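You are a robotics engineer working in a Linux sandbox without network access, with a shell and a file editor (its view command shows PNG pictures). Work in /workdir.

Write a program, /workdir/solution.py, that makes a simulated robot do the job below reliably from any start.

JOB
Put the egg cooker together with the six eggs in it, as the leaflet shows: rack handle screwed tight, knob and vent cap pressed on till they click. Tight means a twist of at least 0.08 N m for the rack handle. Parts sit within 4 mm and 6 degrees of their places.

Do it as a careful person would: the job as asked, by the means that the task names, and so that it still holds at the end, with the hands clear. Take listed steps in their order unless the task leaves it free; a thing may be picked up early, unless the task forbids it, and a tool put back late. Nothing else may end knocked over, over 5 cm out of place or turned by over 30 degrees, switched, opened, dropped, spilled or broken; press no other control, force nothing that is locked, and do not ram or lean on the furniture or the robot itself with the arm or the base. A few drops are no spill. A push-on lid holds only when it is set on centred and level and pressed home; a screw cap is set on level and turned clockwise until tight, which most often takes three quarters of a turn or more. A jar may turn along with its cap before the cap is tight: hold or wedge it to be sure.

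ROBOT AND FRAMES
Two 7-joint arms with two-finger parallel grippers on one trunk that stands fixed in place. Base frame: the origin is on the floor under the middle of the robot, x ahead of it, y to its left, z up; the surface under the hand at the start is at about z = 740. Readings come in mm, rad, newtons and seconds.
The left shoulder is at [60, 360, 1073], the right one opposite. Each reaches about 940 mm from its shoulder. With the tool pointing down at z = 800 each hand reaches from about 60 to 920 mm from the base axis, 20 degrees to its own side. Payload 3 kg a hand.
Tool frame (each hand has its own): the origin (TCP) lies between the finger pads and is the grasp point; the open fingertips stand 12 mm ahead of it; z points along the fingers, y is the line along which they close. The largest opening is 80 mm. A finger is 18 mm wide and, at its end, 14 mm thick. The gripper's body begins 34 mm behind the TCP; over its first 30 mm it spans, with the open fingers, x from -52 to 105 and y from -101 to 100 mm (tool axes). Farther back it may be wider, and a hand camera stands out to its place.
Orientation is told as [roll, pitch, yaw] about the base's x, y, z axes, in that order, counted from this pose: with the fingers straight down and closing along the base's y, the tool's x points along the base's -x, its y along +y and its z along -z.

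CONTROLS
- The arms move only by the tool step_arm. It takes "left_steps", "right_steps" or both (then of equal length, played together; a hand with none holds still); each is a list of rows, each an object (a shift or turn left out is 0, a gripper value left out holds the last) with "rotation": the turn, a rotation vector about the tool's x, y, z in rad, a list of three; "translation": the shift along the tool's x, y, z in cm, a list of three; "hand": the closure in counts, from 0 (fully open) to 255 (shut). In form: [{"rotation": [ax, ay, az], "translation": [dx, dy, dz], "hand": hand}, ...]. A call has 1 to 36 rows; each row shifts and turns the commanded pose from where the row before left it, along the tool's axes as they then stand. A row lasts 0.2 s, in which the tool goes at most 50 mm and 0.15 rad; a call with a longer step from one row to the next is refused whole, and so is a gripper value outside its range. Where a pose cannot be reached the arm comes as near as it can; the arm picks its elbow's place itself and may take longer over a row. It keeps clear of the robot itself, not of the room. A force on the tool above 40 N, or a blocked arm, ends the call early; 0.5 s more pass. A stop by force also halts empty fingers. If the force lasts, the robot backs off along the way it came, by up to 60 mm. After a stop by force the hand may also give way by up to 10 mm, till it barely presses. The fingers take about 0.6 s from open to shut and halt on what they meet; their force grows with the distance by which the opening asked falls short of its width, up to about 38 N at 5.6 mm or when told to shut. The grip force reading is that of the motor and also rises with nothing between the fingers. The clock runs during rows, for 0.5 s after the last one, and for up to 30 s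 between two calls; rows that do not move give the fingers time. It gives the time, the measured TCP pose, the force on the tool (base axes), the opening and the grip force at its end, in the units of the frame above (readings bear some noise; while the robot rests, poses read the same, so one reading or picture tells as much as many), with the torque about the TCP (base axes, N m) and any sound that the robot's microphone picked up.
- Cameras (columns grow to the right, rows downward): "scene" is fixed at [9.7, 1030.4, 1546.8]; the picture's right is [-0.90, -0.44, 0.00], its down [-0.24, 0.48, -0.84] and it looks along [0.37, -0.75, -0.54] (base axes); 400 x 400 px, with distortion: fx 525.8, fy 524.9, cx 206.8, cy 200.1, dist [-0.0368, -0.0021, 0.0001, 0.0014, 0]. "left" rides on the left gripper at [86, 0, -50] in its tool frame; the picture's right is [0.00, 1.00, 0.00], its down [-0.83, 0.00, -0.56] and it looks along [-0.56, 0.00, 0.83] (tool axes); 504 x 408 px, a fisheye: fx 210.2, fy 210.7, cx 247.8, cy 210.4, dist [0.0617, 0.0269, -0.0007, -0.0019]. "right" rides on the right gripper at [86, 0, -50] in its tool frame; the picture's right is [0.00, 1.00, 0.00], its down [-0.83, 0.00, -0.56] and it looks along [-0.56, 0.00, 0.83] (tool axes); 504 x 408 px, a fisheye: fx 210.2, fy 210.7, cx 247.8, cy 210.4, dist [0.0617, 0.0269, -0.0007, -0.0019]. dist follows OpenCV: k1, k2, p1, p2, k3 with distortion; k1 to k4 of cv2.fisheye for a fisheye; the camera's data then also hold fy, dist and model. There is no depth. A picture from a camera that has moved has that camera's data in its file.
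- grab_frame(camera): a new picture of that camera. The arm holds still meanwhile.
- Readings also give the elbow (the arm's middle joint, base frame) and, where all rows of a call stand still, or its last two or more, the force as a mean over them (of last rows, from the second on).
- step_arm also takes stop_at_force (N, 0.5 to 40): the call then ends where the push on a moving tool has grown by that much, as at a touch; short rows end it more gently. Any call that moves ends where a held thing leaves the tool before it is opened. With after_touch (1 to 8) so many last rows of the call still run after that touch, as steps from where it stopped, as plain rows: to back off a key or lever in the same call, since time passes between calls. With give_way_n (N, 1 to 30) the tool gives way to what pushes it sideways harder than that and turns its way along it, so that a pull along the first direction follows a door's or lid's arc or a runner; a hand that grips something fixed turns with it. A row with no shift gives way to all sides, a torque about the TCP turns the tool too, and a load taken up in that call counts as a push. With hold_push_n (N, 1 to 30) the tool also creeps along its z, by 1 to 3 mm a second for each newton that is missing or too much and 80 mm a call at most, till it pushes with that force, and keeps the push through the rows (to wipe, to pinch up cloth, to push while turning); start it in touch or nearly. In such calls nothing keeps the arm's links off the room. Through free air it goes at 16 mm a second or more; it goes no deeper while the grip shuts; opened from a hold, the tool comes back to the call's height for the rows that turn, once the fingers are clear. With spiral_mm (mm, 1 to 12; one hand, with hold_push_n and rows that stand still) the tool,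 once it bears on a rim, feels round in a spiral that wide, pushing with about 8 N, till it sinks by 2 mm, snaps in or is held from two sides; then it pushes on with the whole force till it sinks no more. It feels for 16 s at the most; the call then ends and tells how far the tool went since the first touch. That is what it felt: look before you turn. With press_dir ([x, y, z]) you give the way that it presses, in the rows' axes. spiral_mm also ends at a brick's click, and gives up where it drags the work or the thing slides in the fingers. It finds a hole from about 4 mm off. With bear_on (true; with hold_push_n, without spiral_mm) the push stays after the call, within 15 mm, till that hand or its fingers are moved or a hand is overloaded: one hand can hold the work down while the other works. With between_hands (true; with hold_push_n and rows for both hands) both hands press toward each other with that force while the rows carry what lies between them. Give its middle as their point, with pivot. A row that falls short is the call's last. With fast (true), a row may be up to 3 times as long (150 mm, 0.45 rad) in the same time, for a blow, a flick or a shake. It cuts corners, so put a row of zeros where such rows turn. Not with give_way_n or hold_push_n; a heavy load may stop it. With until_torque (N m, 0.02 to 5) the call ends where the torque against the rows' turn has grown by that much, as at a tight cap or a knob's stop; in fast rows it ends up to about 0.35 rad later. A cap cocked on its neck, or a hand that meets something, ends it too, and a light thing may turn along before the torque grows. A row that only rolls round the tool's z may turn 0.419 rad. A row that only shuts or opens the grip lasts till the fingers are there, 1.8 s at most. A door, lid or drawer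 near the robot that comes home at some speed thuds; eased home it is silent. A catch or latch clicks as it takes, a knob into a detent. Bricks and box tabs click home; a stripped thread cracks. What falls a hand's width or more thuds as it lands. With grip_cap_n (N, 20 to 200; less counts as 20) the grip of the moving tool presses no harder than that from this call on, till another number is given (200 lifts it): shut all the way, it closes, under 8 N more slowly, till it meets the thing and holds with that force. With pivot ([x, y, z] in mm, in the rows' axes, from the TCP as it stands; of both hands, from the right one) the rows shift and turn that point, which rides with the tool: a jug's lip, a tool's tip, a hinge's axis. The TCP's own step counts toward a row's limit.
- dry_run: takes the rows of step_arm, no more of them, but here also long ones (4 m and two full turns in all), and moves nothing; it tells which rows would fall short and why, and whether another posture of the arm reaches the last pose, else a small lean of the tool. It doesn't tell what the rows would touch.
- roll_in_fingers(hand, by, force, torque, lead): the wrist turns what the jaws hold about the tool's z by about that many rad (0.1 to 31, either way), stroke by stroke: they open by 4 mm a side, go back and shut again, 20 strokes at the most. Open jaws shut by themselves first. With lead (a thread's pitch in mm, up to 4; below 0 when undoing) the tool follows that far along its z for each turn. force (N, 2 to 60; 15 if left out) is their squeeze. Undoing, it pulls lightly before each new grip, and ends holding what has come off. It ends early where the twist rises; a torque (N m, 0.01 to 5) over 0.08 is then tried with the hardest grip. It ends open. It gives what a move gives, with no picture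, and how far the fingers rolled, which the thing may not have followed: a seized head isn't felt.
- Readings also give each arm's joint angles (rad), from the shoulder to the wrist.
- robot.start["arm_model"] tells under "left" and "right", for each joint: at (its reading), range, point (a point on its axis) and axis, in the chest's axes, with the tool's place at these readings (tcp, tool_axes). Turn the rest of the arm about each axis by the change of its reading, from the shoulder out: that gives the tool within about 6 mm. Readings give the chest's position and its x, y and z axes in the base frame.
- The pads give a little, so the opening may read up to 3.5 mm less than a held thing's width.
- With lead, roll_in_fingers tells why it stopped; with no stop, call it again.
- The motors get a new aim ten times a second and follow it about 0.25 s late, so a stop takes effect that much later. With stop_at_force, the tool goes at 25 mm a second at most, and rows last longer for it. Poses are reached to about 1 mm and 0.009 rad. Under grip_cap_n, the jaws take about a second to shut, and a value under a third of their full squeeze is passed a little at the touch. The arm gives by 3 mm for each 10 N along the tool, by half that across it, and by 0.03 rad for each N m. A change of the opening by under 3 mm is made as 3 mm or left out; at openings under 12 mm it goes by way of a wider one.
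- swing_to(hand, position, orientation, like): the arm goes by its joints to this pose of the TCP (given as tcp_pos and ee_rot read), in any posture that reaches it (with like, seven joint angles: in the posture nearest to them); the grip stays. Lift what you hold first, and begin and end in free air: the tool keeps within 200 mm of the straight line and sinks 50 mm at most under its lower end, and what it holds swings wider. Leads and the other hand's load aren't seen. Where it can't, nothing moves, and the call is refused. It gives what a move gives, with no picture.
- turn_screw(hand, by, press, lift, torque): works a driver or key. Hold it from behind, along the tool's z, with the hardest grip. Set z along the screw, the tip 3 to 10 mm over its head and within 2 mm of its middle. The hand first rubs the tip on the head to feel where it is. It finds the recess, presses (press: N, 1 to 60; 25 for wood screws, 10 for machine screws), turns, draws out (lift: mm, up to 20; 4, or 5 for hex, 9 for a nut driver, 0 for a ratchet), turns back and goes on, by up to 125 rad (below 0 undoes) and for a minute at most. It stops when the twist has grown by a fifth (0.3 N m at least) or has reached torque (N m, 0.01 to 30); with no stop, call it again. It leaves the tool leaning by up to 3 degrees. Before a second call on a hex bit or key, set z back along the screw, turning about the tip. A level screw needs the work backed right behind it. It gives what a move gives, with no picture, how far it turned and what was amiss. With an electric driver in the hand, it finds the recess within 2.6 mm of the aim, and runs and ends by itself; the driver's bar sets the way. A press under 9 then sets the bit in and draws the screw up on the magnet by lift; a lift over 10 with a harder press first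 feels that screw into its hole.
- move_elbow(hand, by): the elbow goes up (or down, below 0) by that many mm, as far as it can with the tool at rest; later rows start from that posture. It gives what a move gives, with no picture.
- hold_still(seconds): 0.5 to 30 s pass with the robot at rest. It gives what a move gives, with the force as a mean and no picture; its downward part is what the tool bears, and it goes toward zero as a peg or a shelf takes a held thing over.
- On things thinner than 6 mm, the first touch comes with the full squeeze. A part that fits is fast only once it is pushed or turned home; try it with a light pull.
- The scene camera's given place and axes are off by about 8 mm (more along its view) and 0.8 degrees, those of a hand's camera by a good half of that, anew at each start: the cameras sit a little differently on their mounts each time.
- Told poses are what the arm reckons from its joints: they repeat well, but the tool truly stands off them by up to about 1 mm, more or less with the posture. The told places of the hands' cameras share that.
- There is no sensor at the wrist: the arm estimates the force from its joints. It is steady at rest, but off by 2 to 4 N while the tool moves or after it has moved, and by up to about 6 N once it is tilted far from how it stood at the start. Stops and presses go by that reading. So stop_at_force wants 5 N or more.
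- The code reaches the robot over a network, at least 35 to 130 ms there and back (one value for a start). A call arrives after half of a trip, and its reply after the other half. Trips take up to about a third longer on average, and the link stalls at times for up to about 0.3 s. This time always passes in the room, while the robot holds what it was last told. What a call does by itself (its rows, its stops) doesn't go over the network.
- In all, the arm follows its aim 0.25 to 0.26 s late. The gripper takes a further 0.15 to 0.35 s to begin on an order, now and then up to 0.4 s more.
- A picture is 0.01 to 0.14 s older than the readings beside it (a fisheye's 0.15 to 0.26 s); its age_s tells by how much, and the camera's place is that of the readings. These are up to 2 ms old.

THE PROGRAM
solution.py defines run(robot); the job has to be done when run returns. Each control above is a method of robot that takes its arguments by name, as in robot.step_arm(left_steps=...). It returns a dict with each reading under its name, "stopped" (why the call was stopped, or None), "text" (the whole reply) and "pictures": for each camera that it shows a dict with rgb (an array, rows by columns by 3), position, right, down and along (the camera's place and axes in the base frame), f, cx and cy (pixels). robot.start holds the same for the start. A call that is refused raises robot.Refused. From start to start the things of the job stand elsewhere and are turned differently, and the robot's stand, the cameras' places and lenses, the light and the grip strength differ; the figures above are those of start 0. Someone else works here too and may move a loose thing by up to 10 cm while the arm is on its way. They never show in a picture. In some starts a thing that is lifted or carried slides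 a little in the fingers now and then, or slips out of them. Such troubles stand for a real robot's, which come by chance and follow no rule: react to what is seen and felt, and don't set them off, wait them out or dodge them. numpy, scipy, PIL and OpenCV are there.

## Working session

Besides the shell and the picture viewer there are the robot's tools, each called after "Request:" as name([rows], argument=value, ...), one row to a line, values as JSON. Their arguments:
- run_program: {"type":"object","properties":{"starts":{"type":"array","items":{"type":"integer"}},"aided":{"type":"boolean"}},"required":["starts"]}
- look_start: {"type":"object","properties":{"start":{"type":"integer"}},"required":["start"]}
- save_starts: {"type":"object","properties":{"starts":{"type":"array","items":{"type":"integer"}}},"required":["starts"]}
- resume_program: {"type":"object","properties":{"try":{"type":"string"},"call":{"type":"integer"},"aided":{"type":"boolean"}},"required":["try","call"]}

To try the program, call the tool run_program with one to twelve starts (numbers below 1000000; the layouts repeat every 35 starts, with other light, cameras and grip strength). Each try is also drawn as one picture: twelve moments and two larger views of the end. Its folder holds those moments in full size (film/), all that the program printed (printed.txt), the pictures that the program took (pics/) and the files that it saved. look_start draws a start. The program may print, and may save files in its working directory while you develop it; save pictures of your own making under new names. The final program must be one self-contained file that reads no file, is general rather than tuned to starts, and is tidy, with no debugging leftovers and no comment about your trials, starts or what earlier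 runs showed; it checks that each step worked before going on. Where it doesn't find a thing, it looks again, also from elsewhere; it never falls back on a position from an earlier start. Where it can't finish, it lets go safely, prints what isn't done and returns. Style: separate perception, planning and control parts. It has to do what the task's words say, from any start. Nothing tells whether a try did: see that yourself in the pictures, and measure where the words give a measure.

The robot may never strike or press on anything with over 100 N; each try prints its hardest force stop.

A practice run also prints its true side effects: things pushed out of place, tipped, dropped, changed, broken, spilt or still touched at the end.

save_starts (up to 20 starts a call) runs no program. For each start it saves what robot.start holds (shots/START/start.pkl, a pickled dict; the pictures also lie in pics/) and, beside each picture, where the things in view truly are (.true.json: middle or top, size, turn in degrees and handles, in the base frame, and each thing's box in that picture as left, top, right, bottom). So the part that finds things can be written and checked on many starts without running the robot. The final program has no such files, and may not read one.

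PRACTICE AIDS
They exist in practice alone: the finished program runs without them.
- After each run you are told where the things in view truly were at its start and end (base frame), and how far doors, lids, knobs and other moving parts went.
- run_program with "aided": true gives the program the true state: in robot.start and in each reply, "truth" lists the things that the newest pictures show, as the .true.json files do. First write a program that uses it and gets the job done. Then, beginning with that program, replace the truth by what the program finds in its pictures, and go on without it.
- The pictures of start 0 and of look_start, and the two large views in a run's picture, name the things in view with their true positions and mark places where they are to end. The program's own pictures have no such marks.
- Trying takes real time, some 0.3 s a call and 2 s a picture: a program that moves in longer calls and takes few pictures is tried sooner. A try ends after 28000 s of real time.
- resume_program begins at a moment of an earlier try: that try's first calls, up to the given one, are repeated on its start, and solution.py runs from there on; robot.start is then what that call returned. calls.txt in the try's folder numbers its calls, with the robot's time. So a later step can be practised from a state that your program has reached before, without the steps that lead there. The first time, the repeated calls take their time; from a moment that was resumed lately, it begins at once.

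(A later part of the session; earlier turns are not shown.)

```bash
cd /workdir && grep -n "^>" runs/044_start232/log.txt | grep -v "  locate\|  held\|  AIM\|LIFTED" | cut -c1-240 | head -120; ls runs/044_start232 runs/044_start232/film
```

```text
23:> leaflet [(0.86, array([1004.,  -48.,  873.])), (0.25, array([960., -52., 873.]))]
24:> find water beaker 0.39 [842.8 -40.  773. ] 0.0
25:> find rack handle 0.83 [ 567.8 -197.3  752. ] 1.38
26:> find timer knob 0.85 [876.6  67.4 749. ] 0.0
27:> find vent cap 0.93 [ 514.  -198.   747.4] 0.0
28:> find egg 0.86 [ 579.6 -412.7  770.6] 0.0
29:> find egg 0.85 [ 605.4 -291.7  771.5] 0.0
30:> find egg 0.81 [ 522.3 -337.4  770.4] 0.0
31:> find egg 0.8 [ 535.3 -276.9  770. ] 0.0
32:> find egg 0.8 [ 509.3 -397.8  770.6] 0.0
33:> find egg 0.77 [ 592.3 -352.   770.9] 0.0
38:> find water beaker 0.42 [843.9 -39.4 773. ] 0.0
39:> plan poaching cup SHIFT right 23.9 [(18.0, array([766., -61., 769.]), 10, 0), (9.0, array([490.,  74., 769.]), 10, 120)]
62:> plan poaching cup SHIFT right 16.3 [(9.0, array([789.,  39., 776.]), 20, 80), (4.5, array([622., 106., 776.]), 20, -10)]
86:> plan upper tier SHIFT left 26.7 [(18.0, array([738., 212., 846.]), 0, -1), (18.0, array([715., 225., 846.]), 0, 89)]
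109:> plan water beaker SHIFT right 22.2 [(18.0, array([844., -40., 796.]), 20, 31), (18.0, array([ 475., -210.,  796.]), 20, 61)]
143:> EXAMINED water beaker 0.39 [ 475. -209.  768.] [ 468.6 -208.9  760.2] 108
144:> plan upper tier SHIFT left 27.5 [(18.0, array([716., 225., 845.]), 0, -1), (18.0, array([715., 225., 846.]), 0, -1)]
167:> plan vent cap SHIFT right 20.0 [(9.0, array([ 513., -198.,  760.]), 10, 169), (6.0, array([ 625., -224.,  760.]), 10, 79)]
176:> TROUBLE the hand didn't get round the vent cap
192:> guesses water beaker [(0.62, array([ 492., -186.,  756.]), 86), (0.45, array([ 585., -154.,  784.]), 130), (0.34, array([ 487., -264.,  786.]), 130), (0.27, array([ 505., -245.,  780.]), 3)]
202:> EXAMINED water beaker 0.69 [ 492. -186.  756.] [ 491.8 -185.2  754.7] 86
242:> plan upper tier SHIFT left 27.5 [(18.0, array([715., 224., 845.]), 0, -1), (18.0, array([715., 225., 846.]), 0, -1)]
265:> plan upper tier SHIFT left 28.5 [(18.0, array([715., 226., 846.]), 0, -1), (18.0, array([715., 225., 846.]), 0, -1)]
287:> plan water beaker SHIFT left 20.0 [(6.0, array([ 492., -186.,  761.]), 3, -20), (12.0, array([ 475., -120.,  761.]), 3, 10)]
310:> plan water beaker seat right 20.0 [(12.0, array([ 478., -144.,  761.]), 9, 101), (12.0, array([ 564., -100.,  811.]), 80, 157)]
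331:>   touch 1.4
337:> SEATED water beaker True [-0.  -0.3  0.8] 1.4 q3 -1.262
338:> plan rack seat right 27.1 [(18.0, array([524., 216., 774.]), 0, 31), (18.0, array([686., -67., 814.]), 0, 27)]
365:>   touch 0.5
371:> SEATED rack True [ 0.6 -0.6  0.5] 0.2 q3 0.41
372:> plan rack handle seat left 18.6 [(6.0, array([ 579., -187.,  755.]), 1, -138), (18.0, array([685., -67., 858.]), 80, -133)]
393:>   threaded 2.6 [ 0.5 -0.2  2.6]
399:> SEATED rack handle True [ 0.4 -0.6  1.9] 1.1 q3 -0.599
407:>   roll 18.709 True [684.1 -68.3 860.5] None
416:> plan timer knob seat left 2.2 [(1.5, array([873.,  65., 758.]), 40, -160), (9.0, array([570., -24., 787.]), 40, -193)]
433:>   touch 2.4
435:>   pressed True [ 1.1 -0.1 -3.2]
441:> SEATED timer knob True [ 0.4 -0.2  1.5] 1.1 q3 -0.244
442:> plan egg seat right 19.5 [(6.0, array([ 607., -291.,  777.]), 10, 24), (4.5, array([718., -70., 818.]), 10, -33)]
463:>   touch 0.8
469:> SEATED egg True [-0.2   0.1   0.83] 1.5 q3 0.258
473:>   lean 0.84 -0.3
475:>   lean 0.91 0.1
476:> LEAN 0.3
477:> plan egg seat right 20.5 [(6.0, array([ 593., -351.,  776.]), 10, 26), (4.5, array([649., -64., 817.]), 10, 147)]
496:>   touch 0.8
502:> SEATED egg True [-0.6   0.6   0.03] 0.3 q3 0.648
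506:>   lean 0.83 -0.2
508:>   lean 0.94 -0.8
509:> LEAN 0.9
510:> plan egg seat right 25.6 [(9.0, array([ 580., -412.,  777.]), 0, -9), (12.0, array([ 716., -128.,  818.]), 0, 77)]
530:>   touch -0.1
536:> SEATED egg True [0.4  1.4  0.33] 1.0 q3 0.511
540:>   lean 0.84 1.5
542:>   lean 0.73 -0.3
543:> LEAN 1.5
544:> plan egg seat right 22.9 [(6.0, array([ 535., -276.,  776.]), 0, 27), (6.0, array([ 648., -125.,  818.]), 0, 107)]
563:>   touch -0.8
569:> SEATED egg True [-0.3   1.3  -0.57] 1.4 q3 0.689
573:>   lean 0.9 -1.8
575:>   lean 0.87 -0.2
576:> LEAN 1.8
577:> plan egg seat right 23.7 [(6.0, array([ 522., -337.,  776.]), 0, 32), (12.0, array([721.,  -9., 817.]), 0, 97)]
597:>   touch 0.2
603:> SEATED egg True [-0.2   0.4  -0.27] 1.6 q3 0.579
607:>   lean 0.86 0.7
609:>   lean 0.8 0.9
610:> LEAN 1.2
611:> plan egg seat right 22.9 [(6.0, array([ 509., -397.,  776.]), 0, -2), (6.0, array([653.,  -5., 818.]), 0, 68)]
630:>   touch 0.1
636:> SEATED egg True [-0.1   0.9  -0.17] 0.6 q3 0.599
640:>   lean 0.87 -1.2
642:>   lean 0.87 1.9
643:> LEAN 2.2
644:> plan upper tier seat left 25.9 [(18.0, array([716., 224., 846.]), 0, -1), (18.0, array([682., -68., 893.]), 0, -93)]
677:>   touch -0.2
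683:> SEATED upper tier True [-0.2 -0.1  0.1] 0.2 q3 0.578
684:> plan poaching cup seat right 22.4 [(18.0, array([491.,  73., 777.]), 0, 48), (4.5, array([ 715., -119.,  899.]), 0, 57)]
705:>   touch 0.7
711:> SEATED poaching cup True [-0.4 -0.7  0.4] 0.5 q3 0.469
712:> plan poaching cup seat right 21.5 [(18.0, array([624., 105., 777.]), 0, -40), (4.5, array([720., -18., 899.]), 0, -63)]
731:>   touch 1.3
737:> SEATED poaching cup True [ 0.2 -1.1  1.4] 0.3 q3 0.089
738:> plan poaching cup seat right 18.7 [(18.0, array([ 882., -276.,  777.]), 10, 8), (4.5, array([ 651., -113.,  898.]), 10, 207)]
757:>   touch 0.4
763:> SEATED poaching cup True [ 0.6 -0.8  0.4] 1.5 q3 0.894
764:> plan poaching cup seat right 18.0 [(4.5, array([ 813., -146.,  777.]), 0, 134), (4.5, array([655., -15., 899.]), 0, 138)]
783:>   touch 1.1
789:> SEATED poaching cup True [-0.4 -0.6  0.9] 0.6 q3 0.668
790:> plan lid seat right 28.0 [(18.0, array([ 737., -322.,  803.]), 0, 2), (18.0, array([686., -66., 938.]), 0, -2)]
819:>   touch -0.3
825:> SEATED lid True [-1.5 -0.1 -1.1] 0.5 q3 0.29
826:> plan vent cap seat right 21.3 [(6.0, array([ 515., -198.,  757.]), 10, 79), (6.0, array([685., -66., 962.]), 9, 79)]
843:>   touch 0.6
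845:>   pressed True [ 0.2  0.5 -1.7]
851:> SEATED vent cap True [ 0.6   0.9  -0.55] 0.1 q3 0.41
runs/044_start232:
calls.txt
exam.pkl
film
film.png
locs.pkl
log.txt
pics
printed.txt
shots.pkl
solution.py

runs/044_start232/film:
00_0s.png
01_27s.png
02_90s.png
03_143s.png
04_195s.png
05_251s.png
06_343s.png
07_467s.png
08_613s.png
09_851s.png
10_1060s.png
11_1267s.png
```

```bash
cd /workdir && grep -n "base" runs/044_start232/log.txt | head -20 | cut -c1-200; sed -n 30,145p runs/044_start232/log.txt | cut -c1-190
```

```text
182:>   locate base 0.15 [ -1.2 -11.4   0. ] [ 0.   0.  -2.9]
226:>   locate base 0.67 [-0.2  0.6  0. ] [0.  0.  0.1]
327:>   locate base 0.81 [ 1.3 -0.2  0.5] [0. 0. 0.]
345:>   locate base 0.72 [-1.   0.5  0. ] [0.  0.  0.1]
361:>   locate base 0.76 [ 0.   0.5 -1. ] [ 0.   0.  -0.1]
413:>   locate base 0.61 [-0.6 -2.2  0. ] [0.  0.  0.1]
428:>   locate base 0.63 [-2.   0.  -0.6] [ 0.   0.  -0.1]
651:>   locate base 0.67 [2.7 0.7 0. ] [0.  0.  0.2]
673:>   locate base 0 [0. 0. 0.] [0. 0. 0.]
> find egg 0.81 [ 522.3 -337.4  770.4] 0.0
> find egg 0.8 [ 535.3 -276.9  770. ] 0.0
> find egg 0.8 [ 509.3 -397.8  770.6] 0.0
> find egg 0.77 [ 592.3 -352.   770.9] 0.0
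#23 step r 9  t68.5 [760.1, -3.4, 951.0] [-0.1, 5.6, -23.5] F [0.7, -0.2, 1.8] w 79.9 g 0.0  
#24 shot 10 right 
#25 step r 13  t71.8 [809.8, -123.7, 951.4] [0.1, 5.5, 68.1] F [0.9, 0.6, 1.9] w 79.9 g 0.0  
#26 shot 11 right 
> find water beaker 0.42 [843.9 -39.4 773. ] 0.0
> plan poaching cup SHIFT right 23.9 [(18.0, array([766., -61., 769.]), 10, 0), (9.0, array([490.,  74., 769.]), 10, 120)]
#27 step r 10  t90.5 [766.0, -60.9, 830.3] [-0.3, -10.0, 0.4] F [2.0, 0.2, 1.1] w 67.0 g 0.0  
#28 step r 8 {'stop_at_force': 10} t92.7 [765.5, -60.1, 795.5] [0.2, -9.8, 0.4] F [1.8, -1.7, 2.2] w 67.0 g 0.0  
#29 shot 12 right 
>   locate poaching cup 0.67 [-0.   1.2 -0.3] [ 0.   0.  -0.1]
#30 step r 2  t93.9 [766.2, -59.8, 791.2] [-0.2, -10.3, 0.1] F [1.9, -1.8, 2.9] w 67.0 g 0.0  
#31 step r 6 {'stop_at_force': 8} t95.6 [766.1, -59.2, 768.9] [0.3, -10.1, 0.0] F [1.4, -1.0, 1.1] w 67.0 g 0.1  
#32 step r 1 {'grip_cap_n': 20} t97.0 [765.9, -59.3, 768.0] [0.2, -10.0, 0.0] F [1.8, -1.2, 1.2] w 56.2 g 19.3  
#33 step r 4  t98.3 [765.9, -59.5, 783.3] [0.2, -10.0, 0.0] F [1.3, -0.3, 1.7] w 56.2 g 18.8  
#34 shot 13 right 
>   LIFTED
>   held poaching cup [ 0.72  0.61  0.55 -0.14] [ 0.2 -0.3 -0. ] [ 0.5  0.2 -0.1]
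#35 step r 29  t105.1 [490.0, 74.5, 787.9] [0.1, -10.0, 120.3] F [0.2, -0.8, 0.6] w 56.2 g 19.2  
#36 shot 14 right 
>   held poaching cup [ 0.59  0.48  0.41 -0.05] [-0.5 -0.5  1.1] [-0.  -1.1  0. ]
>   AIM 14 poaching cup [489.73  76.01 774.63] None
#37 step r 3  t106.4 [490.4, 73.6, 775.4] [0.3, -9.2, 120.3] F [-0.2, -1.0, 0.6] w 56.2 g 19.4  
#38 step r 9 {'stop_at_force': 5} t108.6 [491.2, 74.2, 768.0] [0.2, -8.9, 120.3] F [0.2, -1.4, 0.7] w 56.2 g 19.9 stopped in row 8 (right hand): touch 
#39 step r 1  t109.8 [490.1, 73.5, 768.0] [0.2, -8.9, 120.3] F [0.0, -1.1, 0.2] w 62.2 g 0.0  
#40 step r 5  t111.3 [490.5, 74.0, 787.8] [0.2, -8.9, 120.3] F [0.8, -1.3, 0.2] w 62.2 g 0.0  
#41 step r 3  t112.5 [490.4, 74.0, 813.2] [0.1, -8.9, 120.3] F [-0.9, -0.9, 0.2] w 62.2 g 0.0  
#42 shot 15 right 
>   locate poaching cup 0.67 [-0.5 -1.6  0.9] [0.  0.  7.8]
> plan poaching cup SHIFT right 16.3 [(9.0, array([789.,  39., 776.]), 20, 80), (4.5, array([622., 106., 776.]), 20, -10)]
#43 step r 10  t135.4 [788.2, 38.6, 849.4] [-0.1, -20.0, 79.7] F [1.1, -0.7, 1.9] w 67.0 g 0.0  
#44 step r 12 {'stop_at_force': 10} t138.3 [788.3, 38.9, 797.8] [-0.1, -20.0, 79.7] F [1.3, -0.4, 0.1] w 67.0 g 0.1  
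#45 shot 16 right 
>   locate poaching cup 0.6 [ 0.4  1.4 -0.3] [0.  0.  0.1]
#46 step r 2  t139.4 [789.5, 40.0, 792.3] [0.1, -20.0, 79.7] F [0.3, -0.6, 0.5] w 67.0 g 0.1  
#47 step r 5 {'stop_at_force': 8} t141.1 [788.8, 40.8, 776.5] [0.2, -19.9, 79.6] F [0.1, 0.3, 2.1] w 67.3 g 0.2 stopped in row 5 (right hand): touch 
#48 step r 2 {'stop_at_force': 8} t142.1 [789.1, 40.5, 776.6] [0.1, -20.0, 79.5] F [-0.1, 1.9, 1.9] w 67.3 g 0.8  
#49 step r 1 {'grip_cap_n': 20} t143.4 [790.0, 39.5, 777.2] [0.2, -20.3, 79.5] F [0.1, -1.0, 1.6] w 55.9 g 19.3  
#50 step r 4  t144.8 [789.8, 39.2, 791.7] [0.2, -20.3, 79.5] F [1.2, -1.2, 0.3] w 55.9 g 19.8  
#51 shot 17 right 
>   LIFTED
>   held poaching cup [ 0.64  0.54  0.48 -0.21] [-0.5 -0.2 -0.2] [ 0.1  0.6 -0. ]
#52 step r 22  t150.1 [622.1, 105.2, 793.8] [-0.3, -20.2, -10.2] F [0.5, -0.7, 2.9] w 55.9 g 19.7  
#53 shot 18 right 
>   held poaching cup [ 0.66  0.56  0.5  -0.18] [-0.7  0.2  0.3] [-0.2  0.5  0.1]
>   AIM 18 poaching cup [626.16 104.48 772.23] None
#54 step r 3  t151.4 [620.1, 106.3, 783.4] [0.0, -20.6, -10.2] F [1.5, -0.2, 2.3] w 55.9 g 19.3  
#55 step r 9 {'stop_at_force': 5} t153.7 [621.2, 105.8, 777.1] [0.0, -20.7, -10.2] F [1.7, 0.5, 2.5] w 55.9 g 19.8 stopped in row 9 (right hand): touch 
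#56 step r 1  t154.8 [621.2, 105.8, 777.0] [0.0, -20.7, -10.2] F [1.8, 0.6, 2.2] w 61.8 g 0.1  
#57 step r 5  t156.4 [621.8, 105.7, 796.9] [0.0, -20.7, -10.3] F [0.8, 0.1, 2.3] w 61.8 g 0.0  
#58 step r 3  t157.6 [621.4, 105.5, 822.4] [0.0, -20.7, -10.3] F [1.4, -0.1, 1.5] w 61.8 g 0.0  
#59 shot 19 right 
>   locate poaching cup 0.6 [-0.7 -0.1  0.1] [ 0.  0. -0.]
> plan upper tier SHIFT left 26.7 [(18.0, array([738., 212., 846.]), 0, -1), (18.0, array([715., 225., 846.]), 0, 89)]
#60 step r 23  t174.7 [400.5, -520.3, 1078.5] [0.1, -0.1, -0.1] F [1.6, 0.2, 0.8] w 61.8 g 0.1  
#61 step l 16  t178.6 [738.2, 212.8, 880.9] [0.2, 0.1, -1.2] F [0.4, -0.9, -0.7] w 26.6 g 0.1  
#62 shot 20 left 
>   locate upper tier 0.7 [-0.5  0.4 -0.6] [0. 0. 0.]
#63 step l 2  t179.6 [737.5, 212.6, 875.4] [-0.3, -0.1, -1.2] F [0.6, -0.7, -0.3] w 26.6 g 0.1  
#64 step l 8 {'stop_at_force': 8} t181.8 [737.5, 213.1, 844.8] [0.0, 0.1, -1.5] F [0.4, -0.8, -0.1] w 26.6 g 0.1  
#65 step l 1 {'grip_cap_n': 200} t182.9 [737.5, 213.0, 844.7] [0.0, 0.1, -1.5] F [0.6, -1.0, -0.2] w 15.5 g 24.7  
#66 step l 4  t184.3 [738.2, 213.2, 859.8] [0.0, 0.1, -1.5] F [-0.3, -0.3, -2.1] w 15.5 g 24.7  
#67 shot 21 left 
>   LIFTED
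>   held upper tier [ 0.66  0.56  0.5  -0.23] [0.5 0.1 0.3] [ 0.1 -0.   0. ]
#68 step l 17  t188.8 [714.2, 224.4, 864.0] [0.0, -0.1, 88.7] F [0.4, 0.5, -3.2] w 15.5 g 25.4  
#69 shot 22 left 
>   held upper tier [0.71 0.61 0.55 0.04] [0.4 1.6 0. ] [ 0.  -0.2  0.1]
>   AIM 22 upper tier [712.59 224.18 817.66] None
#70 step l 3  t190.3 [716.9, 226.2, 851.3] [-0.2, 0.4, 88.6] F [0.1, -0.2, -2.6] w 15.5 g 24.9  
#71 step l 9 {'stop_at_force': 5} t192.4 [717.3, 225.2, 844.7] [0.0, 0.2, 88.7] F [-0.1, -0.1, -2.4] w 15.5 g 25.1 stopped in row 8 (left hand): touch 
#72 step l 1  t193.3 [717.1, 225.3, 844.8] [0.0, 0.2, 88.7] F [0.8, -0.4, -0.3] w 21.8 g 0.2  
#73 step l 5  t194.9 [716.4, 225.4, 864.5] [0.0, 0.2, 88.7] F [-0.3, -0.2, -1.1] w 21.8 g 0.1  
#74 step l 3  t196.0 [716.5, 225.4, 889.3] [0.0, 0.2, 88.7] F [-0.2, -0.4, -0.5] w 21.8 g 0.1  
#75 shot 23 left 
>   locate upper tier 0.85 [0.1 0.1 0.2] [ 0.  -0.   0.1]
> plan water beaker SHIFT right 22.2 [(18.0, array([844., -40., 796.]), 20, 31), (18.0, array([ 475., -210.,  796.]), 20, 61)]
#76 step l 15  t213.7 [401.5, 521.3, 1080.8] [-0.2, 0.2, -0.2] F [0.9, -1.4, -0.5] w 21.8 g 0.1  
#77 step l 2  t214.6 [400.7, 519.9, 1080.6] [0.5, 0.0, -0.2] F [0.0, -0.7, -0.7] w 21.8 g 0.0  
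#78 step r 21  t219.5 [842.3, -40.2, 848.9] [-0.1, -19.8, 30.9] F [2.2, -1.9, 1.9] w 45.5 g 0.1  
#79 step r 5 {'stop_at_force': 10} t221.0 [844.1, -40.5, 830.1] [-0.2, -20.3, 31.5] F [2.4, -1.5, 1.9] w 45.5 g 0.2  
#80 shot 24 right 
>   locate water beaker 0.61 [ 0.3  1.2 -0.3] [ 0.  0. -0.]
#81 step r 2  t222.1 [844.1, -39.1, 825.7] [-0.1, -19.8, 30.9] F [2.9, -1.6, 1.5] w 45.5 g 0.1  
#82 step r 7 {'stop_at_force': 8} t224.0 [844.5, -39.1, 795.6] [0.5, -19.9, 30.8] F [1.3, -0.9, 1.9] w 45.5 g 0.1  
#83 step r 1 {'grip_cap_n': 20} t225.6 [844.5, -39.0, 795.7] [0.5, -19.9, 30.8] F [1.0, -0.9, 1.8] w 32.9 g 19.4  
#84 step r 4  t226.9 [844.3, -38.9, 811.1] [0.5, -19.9, 30.8] F [0.9, -0.9, 0.7] w 32.9 g 19.3  
#85 shot 25 right 
>   LIFTED
>   held water beaker [ 0.69  0.59  0.53 -0.01] [ 0.1 -0.   0.1] [-0.4  0.1  0.2]
#86 step r 29  t233.8 [474.1, -210.1, 811.4] [-0.4, -20.0, 61.2] F [1.4, 0.8, 1.1] w 32.6 g 18.2  
#87 step r 2  t234.8 [476.0, -209.5, 814.9] [0.4, -20.0, 60.9] F [1.5, 0.4, 1.6] w 32.6 g 18.1  
#88 shot 26 right 
>   held water beaker [ 0.14  0.14  0.06 -0.23] [0. 0. 0.] [0. 0. 0.]
>   AIM 26 water beaker [ 475.8  -209.95  791.9 ] None
#89 step r 3  t236.1 [474.8, -209.9, 802.1] [0.4, -20.0, 60.9] F [1.3, 0.7, 0.8] w 32.6 g 18.0  
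#90 step r 9 {'stop_at_force': 5} t238.4 [475.1, -208.8, 791.0] [0.4, -20.0, 60.9] F [1.5, -0.5, 1.3] w 32.6 g 18.3  
#91 step r 1  t239.9 [475.0, -208.8, 791.0] [0.4, -20.0, 60.9] F [1.6, -0.4, 1.6] w 39.6 g 0.0  
#92 step r 5  t241.4 [474.9, -208.7, 810.7] [0.4, -20.0, 61.0] F [1.8, 0.3, 1.0] w 39.6 g 0.0  
#93 step r 3  t242.6 [475.2, -208.9, 835.2] [0.3, -19.9, 60.8] F [1.2, -0.8, 0.9] w 39.6 g 0.0  
#94 shot 27 right 
>   locate water beaker 0.22 [-2.   4.4 -0. ] [0. 0. 0.]
#95 step r 20  t247.5 [459.6, -191.4, 840.5] [0.1, -0.1, -49.5] F [1.9, 0.3, 1.1] w 79.5 g 0.1  
#96 shot 28 right 
#97 step r 16  t251.3 [464.6, -231.0, 840.3] [0.2, 0.1, 65.0] F [1.6, 1.2, -0.2] w 79.5 g 0.0  
#98 shot 29 right 
#99 step r 4  t252.8 [505.6, -142.2, 839.9] [-0.1, 0.0, 64.8] F [0.6, -0.4, 0.9] w 79.5 g 0.1  
#100 shot 30 right 
#101 step r 16  t256.8 [498.8, -209.3, 840.4] [-0.1, 0.1, 179.6] F [1.1, -0.5, 1.0] w 79.5 g 0.0  
#102 shot 31 right 
> EXAMINED water beaker 0.39 [ 475. -209.  768.] [ 468.6 -208.9  760.2] 108
> plan upper tier SHIFT left 27.5 [(18.0, array([716., 225., 845.]), 0, -1), (18.0, array([715., 225., 846.]), 0, -1)]
#103 step r 25  t284.0 [400.7, -519.3, 1080.7] [0.1, 0.1, -0.1] F [1.1, -0.8, 1.4] w 79.5 g 0.1  
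```

View /workdir/runs/044_start232/film.png

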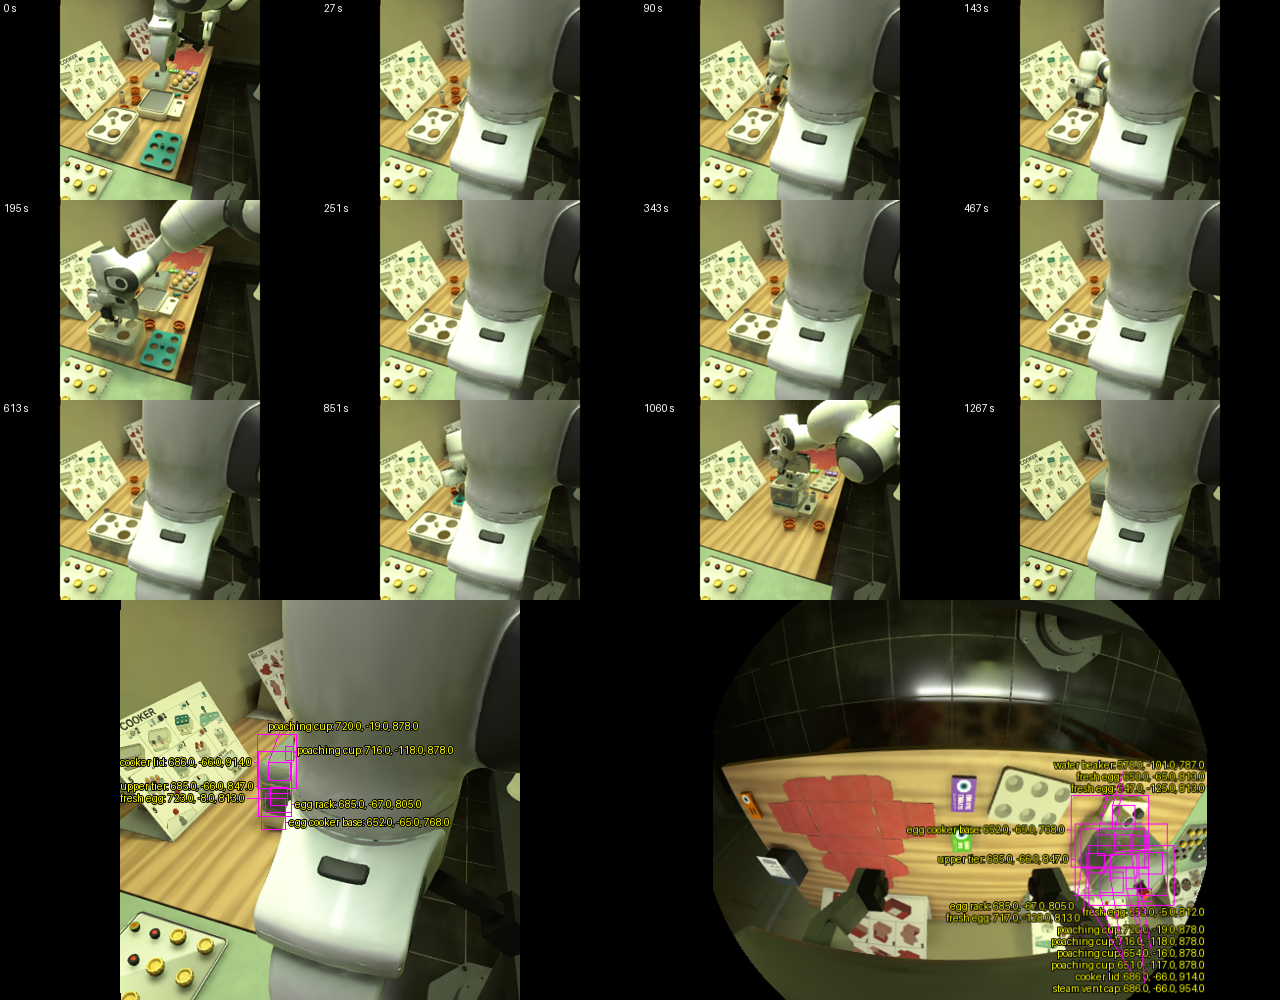

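```bash
cd /workdir && wc -l src/* && cat src/f_plan2.py
```

```text
    20 src/a_head.py
   328 src/b_geom.py
    84 src/c_parts.py
   160 src/d_see.py
    49 src/d_see2.py
   332 src/d_see3.py
   177 src/d_see4.py
   124 src/e_kin.py
   442 src/f_plan.py
   179 src/f_plan2.py
   165 src/g_ctl.py
   587 src/h_job.py
  2647 total


class Seat:
    """Where a part belongs: on the part of which other seat, and at which point of it."""

    def __init__(self, shape, on=None, point=(0, 0, 0), entry=0, press=0):
        self.shape, self.on, self.local = shape, on, Pose(point)
        self.level = on.level + point[2] if on else TABLE
        self.entry = entry  # height over the seat at which the part meets the rim or the pin
        self.press = press  # force that makes it click home
        self.part = None
        self.done = False  # the part is in it, and fast if it has to be

    @property
    def goal(self):
        return (self.on.part.pose if self.on.part else self.on.goal) @ self.local

    @property
    def target(self):
        """The goal, drawn a little against the tier's play in the base, so that the two plays don't add up."""
        play = self.on.goal.p - self.on.part.pose.p if self.on.shape is TIER else np.zeros(3)
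        return self.goal.shifted(np.clip(play / 2, -1, 1) * (1, 1, 0))

    @property
    def fastens(self):
        return self.press > 0 or self.shape is HANDLE

    def holds(self, part, blur=0):
        """Whether the part, measured to within blur mm, sits right; one that is still to be made fast stands higher."""
        right = Part(self.shape, self.shape.alike_near(self.goal, part.pose))
        offset, angle = np.linalg.norm(part.middle - right.middle), part.pose.angle_to(right.pose)
        return bool(offset < 4 + max(blur, self.fastens * self.entry / 2) and angle < 0.11 + blur / 40)


def leaflet_steps():
    """The seats in the leaflet's order."""
    base = Seat(BASE)
    rack, tier = Seat(RACK, base, (0, 0, 40), 16), Seat(TIER, base, (0, 0, 47.8), 9)
    lid = Seat(LID, tier, (0, 0, 87.7), 8)
    return [base, Seat(KNOB, base, (*SHAFT, 29.5), 10, press=24), Seat(BEAKER, base, (*WELL, 14), 14),
            rack, Seat(HANDLE, rack, (0, 0, 41), 11), *(Seat(EGG, rack, (*hole, 5), 6) for hole in EGG_HOLES),
            tier, *(Seat(CUP, tier, (*hole, 74), 13) for hole in CUP_HOLES),
            lid, Seat(CAP, lid, (0, 0, 70.5), 7, press=24)]


class Strategy:
    """Chooses what to move next: the part whose turn it is, or first one that has to make room."""

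    ROOMY, CRAMPED = 3.0, 1.5  # clearances of the hand that are wanted, and that will do

    def __init__(self, scene, seats):
        self.scene, self.seats = scene, seats
        self.within_reach = []  # loose parts that the growing cooker won't wall in
        self.shifted = []

    def next_move(self, arms):
        """The next move, or None if there is no way."""
        if self.scene.lacks_large():
            return None
        due = []
        for shape in dict.fromkeys(seat.shape for seat in self.seats if not seat.part):
            due.append(shape)
            # Nothing is built on the knob or the beaker: one that can't be got at yet may wait.
            if shape not in (KNOB, BEAKER) or shape in self.scene.missing():
                break
        moves = (self._rescue(arms, shape) or self._toward(arms, shape) for shape in due)
        move = self._take_down(arms, due) or next(filter(None, moves), None)
        if move and not move.seat:
            self.shifted.append(move.part)
        return move

    def _open_seats(self, shape):
        return [seat for seat in self.seats if seat.shape is shape and not seat.part]

    def _toward(self, arms, shape):
        """A move that brings a part of the shape into its seat, or nearer to that."""
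        seats, parts = self._open_seats(shape), [part for part in self.scene.loose() if part.shape is shape]
        move = self._direct(arms, parts, seats, self.scene.clutter)
        if move is None or move.clearance < self.ROOMY:
            needs = (self.ROOMY,) if move else (self.ROOMY, self.CRAMPED)
            ways = (self._make_room(arms, part, seats[0].goal, need) or self._turn_over(arms, part, need)
                    for need in needs for part in parts)
            move = next(filter(None, ways), None) or move
        into_the_open = (shift for part in parts if part.pose.tilt > 0.3 for shift in self._shifts(arms, part))
        dug_out = (shift for part in parts for shift in self._dig_out(arms, part))
        drawn_out = (drag for part in parts if part.floor < TABLE + 22
                     for drag in self._planner(part).drags(arms, self.scene.table))
        return (move or next(into_the_open, None) or self._direct(arms, parts, seats, self.scene.felt)
                or next(itertools.chain(dug_out, drawn_out), None))

    def _planner(self, part, others=None):
        return Planner(part, self.scene.others(part) if others is None else others, self.scene.clutter)

    def _direct(self, arms, parts, seats, clutter):
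        """The best move of one of the parts into one of the seats; what lies on its side goes first."""
        planners = [Planner(part, self.scene.others(part), clutter) for part in parts]
        moves = []
        for seat in seats:
            for move in filter(None, (planner.transfer(arms, seat.goal) for planner in planners)):
                move.seat = seat
                moves.append(move)
            if any(move.clearance >= self.ROOMY for move in moves):
                break
        return max(moves, default=None,
                   key=lambda move: (move.clearance >= self.ROOMY, move.part.pose.tilt > 0.5, move.merit))

    def _shifts(self, arms, part, away_from=None):
        if self.shifted.count(part) >= 2:
            return ()
        return self._planner(part).shifts(arms, self.scene.table, away_from)

    def _take_down(self, arms, due):
        """A move of a loose part that lies on another one: into a seat if its turn has come, else to the table."""
        for part in self.scene.loose():
            if part.floor > TABLE + 10:
                move = self._direct(arms, [part], self._open_seats(part.shape), None) if part.shape in due else None
                move = move or next(itertools.chain(self._shifts(arms, part), self._dig_out(arms, part)), None)
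                if move:
                    return move
        return None

    def _turn_over(self, arms, part, need):
        if part.pose.tilt < 0.5 or self.shifted.count(part) >= 3:
            return None
        moves = self._planner(part).turn_overs(arms, self.scene.table)
        return next((move for move in moves if move.clearance >= need), None)

    def _neighbours(self, part):
        """The loose parts that may be in the hand's way at a part, the nearest first."""
        def gap(other):
            return np.linalg.norm((other.skin - part.middle)[:, :2], axis=1).min()

        return sorted((other for other in self.scene.loose() if other is not part and gap(other) < 130), key=gap)

    def _dig_out(self, arms, part):
        """Shifts of the neighbours of a part that could be taken but for them."""
        neighbours = self._neighbours(part)
        if self._planner(part, self.scene.others(part, *neighbours)).any_picks(arms):
            for other in neighbours:
                yield from self._shifts(arms, other, part)

    def _make_room(self, arms, part, goal, need):
        """A shift of the part, or of a neighbour, after which it can go to the goal with the needed clearance."""
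        def clears(mover, pose):
            """Whether it can with the mover at the pose, or gone if that is None."""
            moved = [Part(mover.shape, pose)] if pose else []
            subject, extra = (moved[0], []) if mover is part else (part, moved)
            move = self._planner(subject, self.scene.others(part, mover) + extra).transfer(arms, goal)
            return move is not None and move.clearance >= need

        for mover in [part, *sorted(self._neighbours(part), key=lambda other: other.shape is EGG)]:
            if mover is part or clears(mover, None):
                for move in self._shifts(arms, mover, None if mover is part else part):
                    if move.clearance >= need and clears(mover, move.place.part_pose):
                        return move
        return None

    def _rescue(self, arms, due):
        """A shift of a part that would be walled in, or nearly so, by the time its turn comes."""
        for part in self.scene.loose():
            if part in self.within_reach or part.shape.symmetry or part.shape is due:
                continue
            last = max(i for i, seat in enumerate(self.seats) if seat.shape is part.shape)
            coming = [Part(seat.shape, seat.goal.raised(12)) for seat in self.seats[:last] if not seat.part]
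            gone = [other for other in self.scene.loose() if any(other.shape is new.shape for new in coming)]
            world = self.scene.others(part, *gone) + coming

            def room(pose):
                picks = self._planner(Part(part.shape, pose), world).any_picks(arms)
                return max((pick.clearance for _, _, pick in picks), default=0)

            left = room(part.pose)
            if left >= self.ROOMY:
                self.within_reach.append(part)
                continue
            for move in self._shifts(arms, part):
                if move.clearance > left and room(move.place.part_pose) >= self.ROOMY:
                    return move
        return None
```

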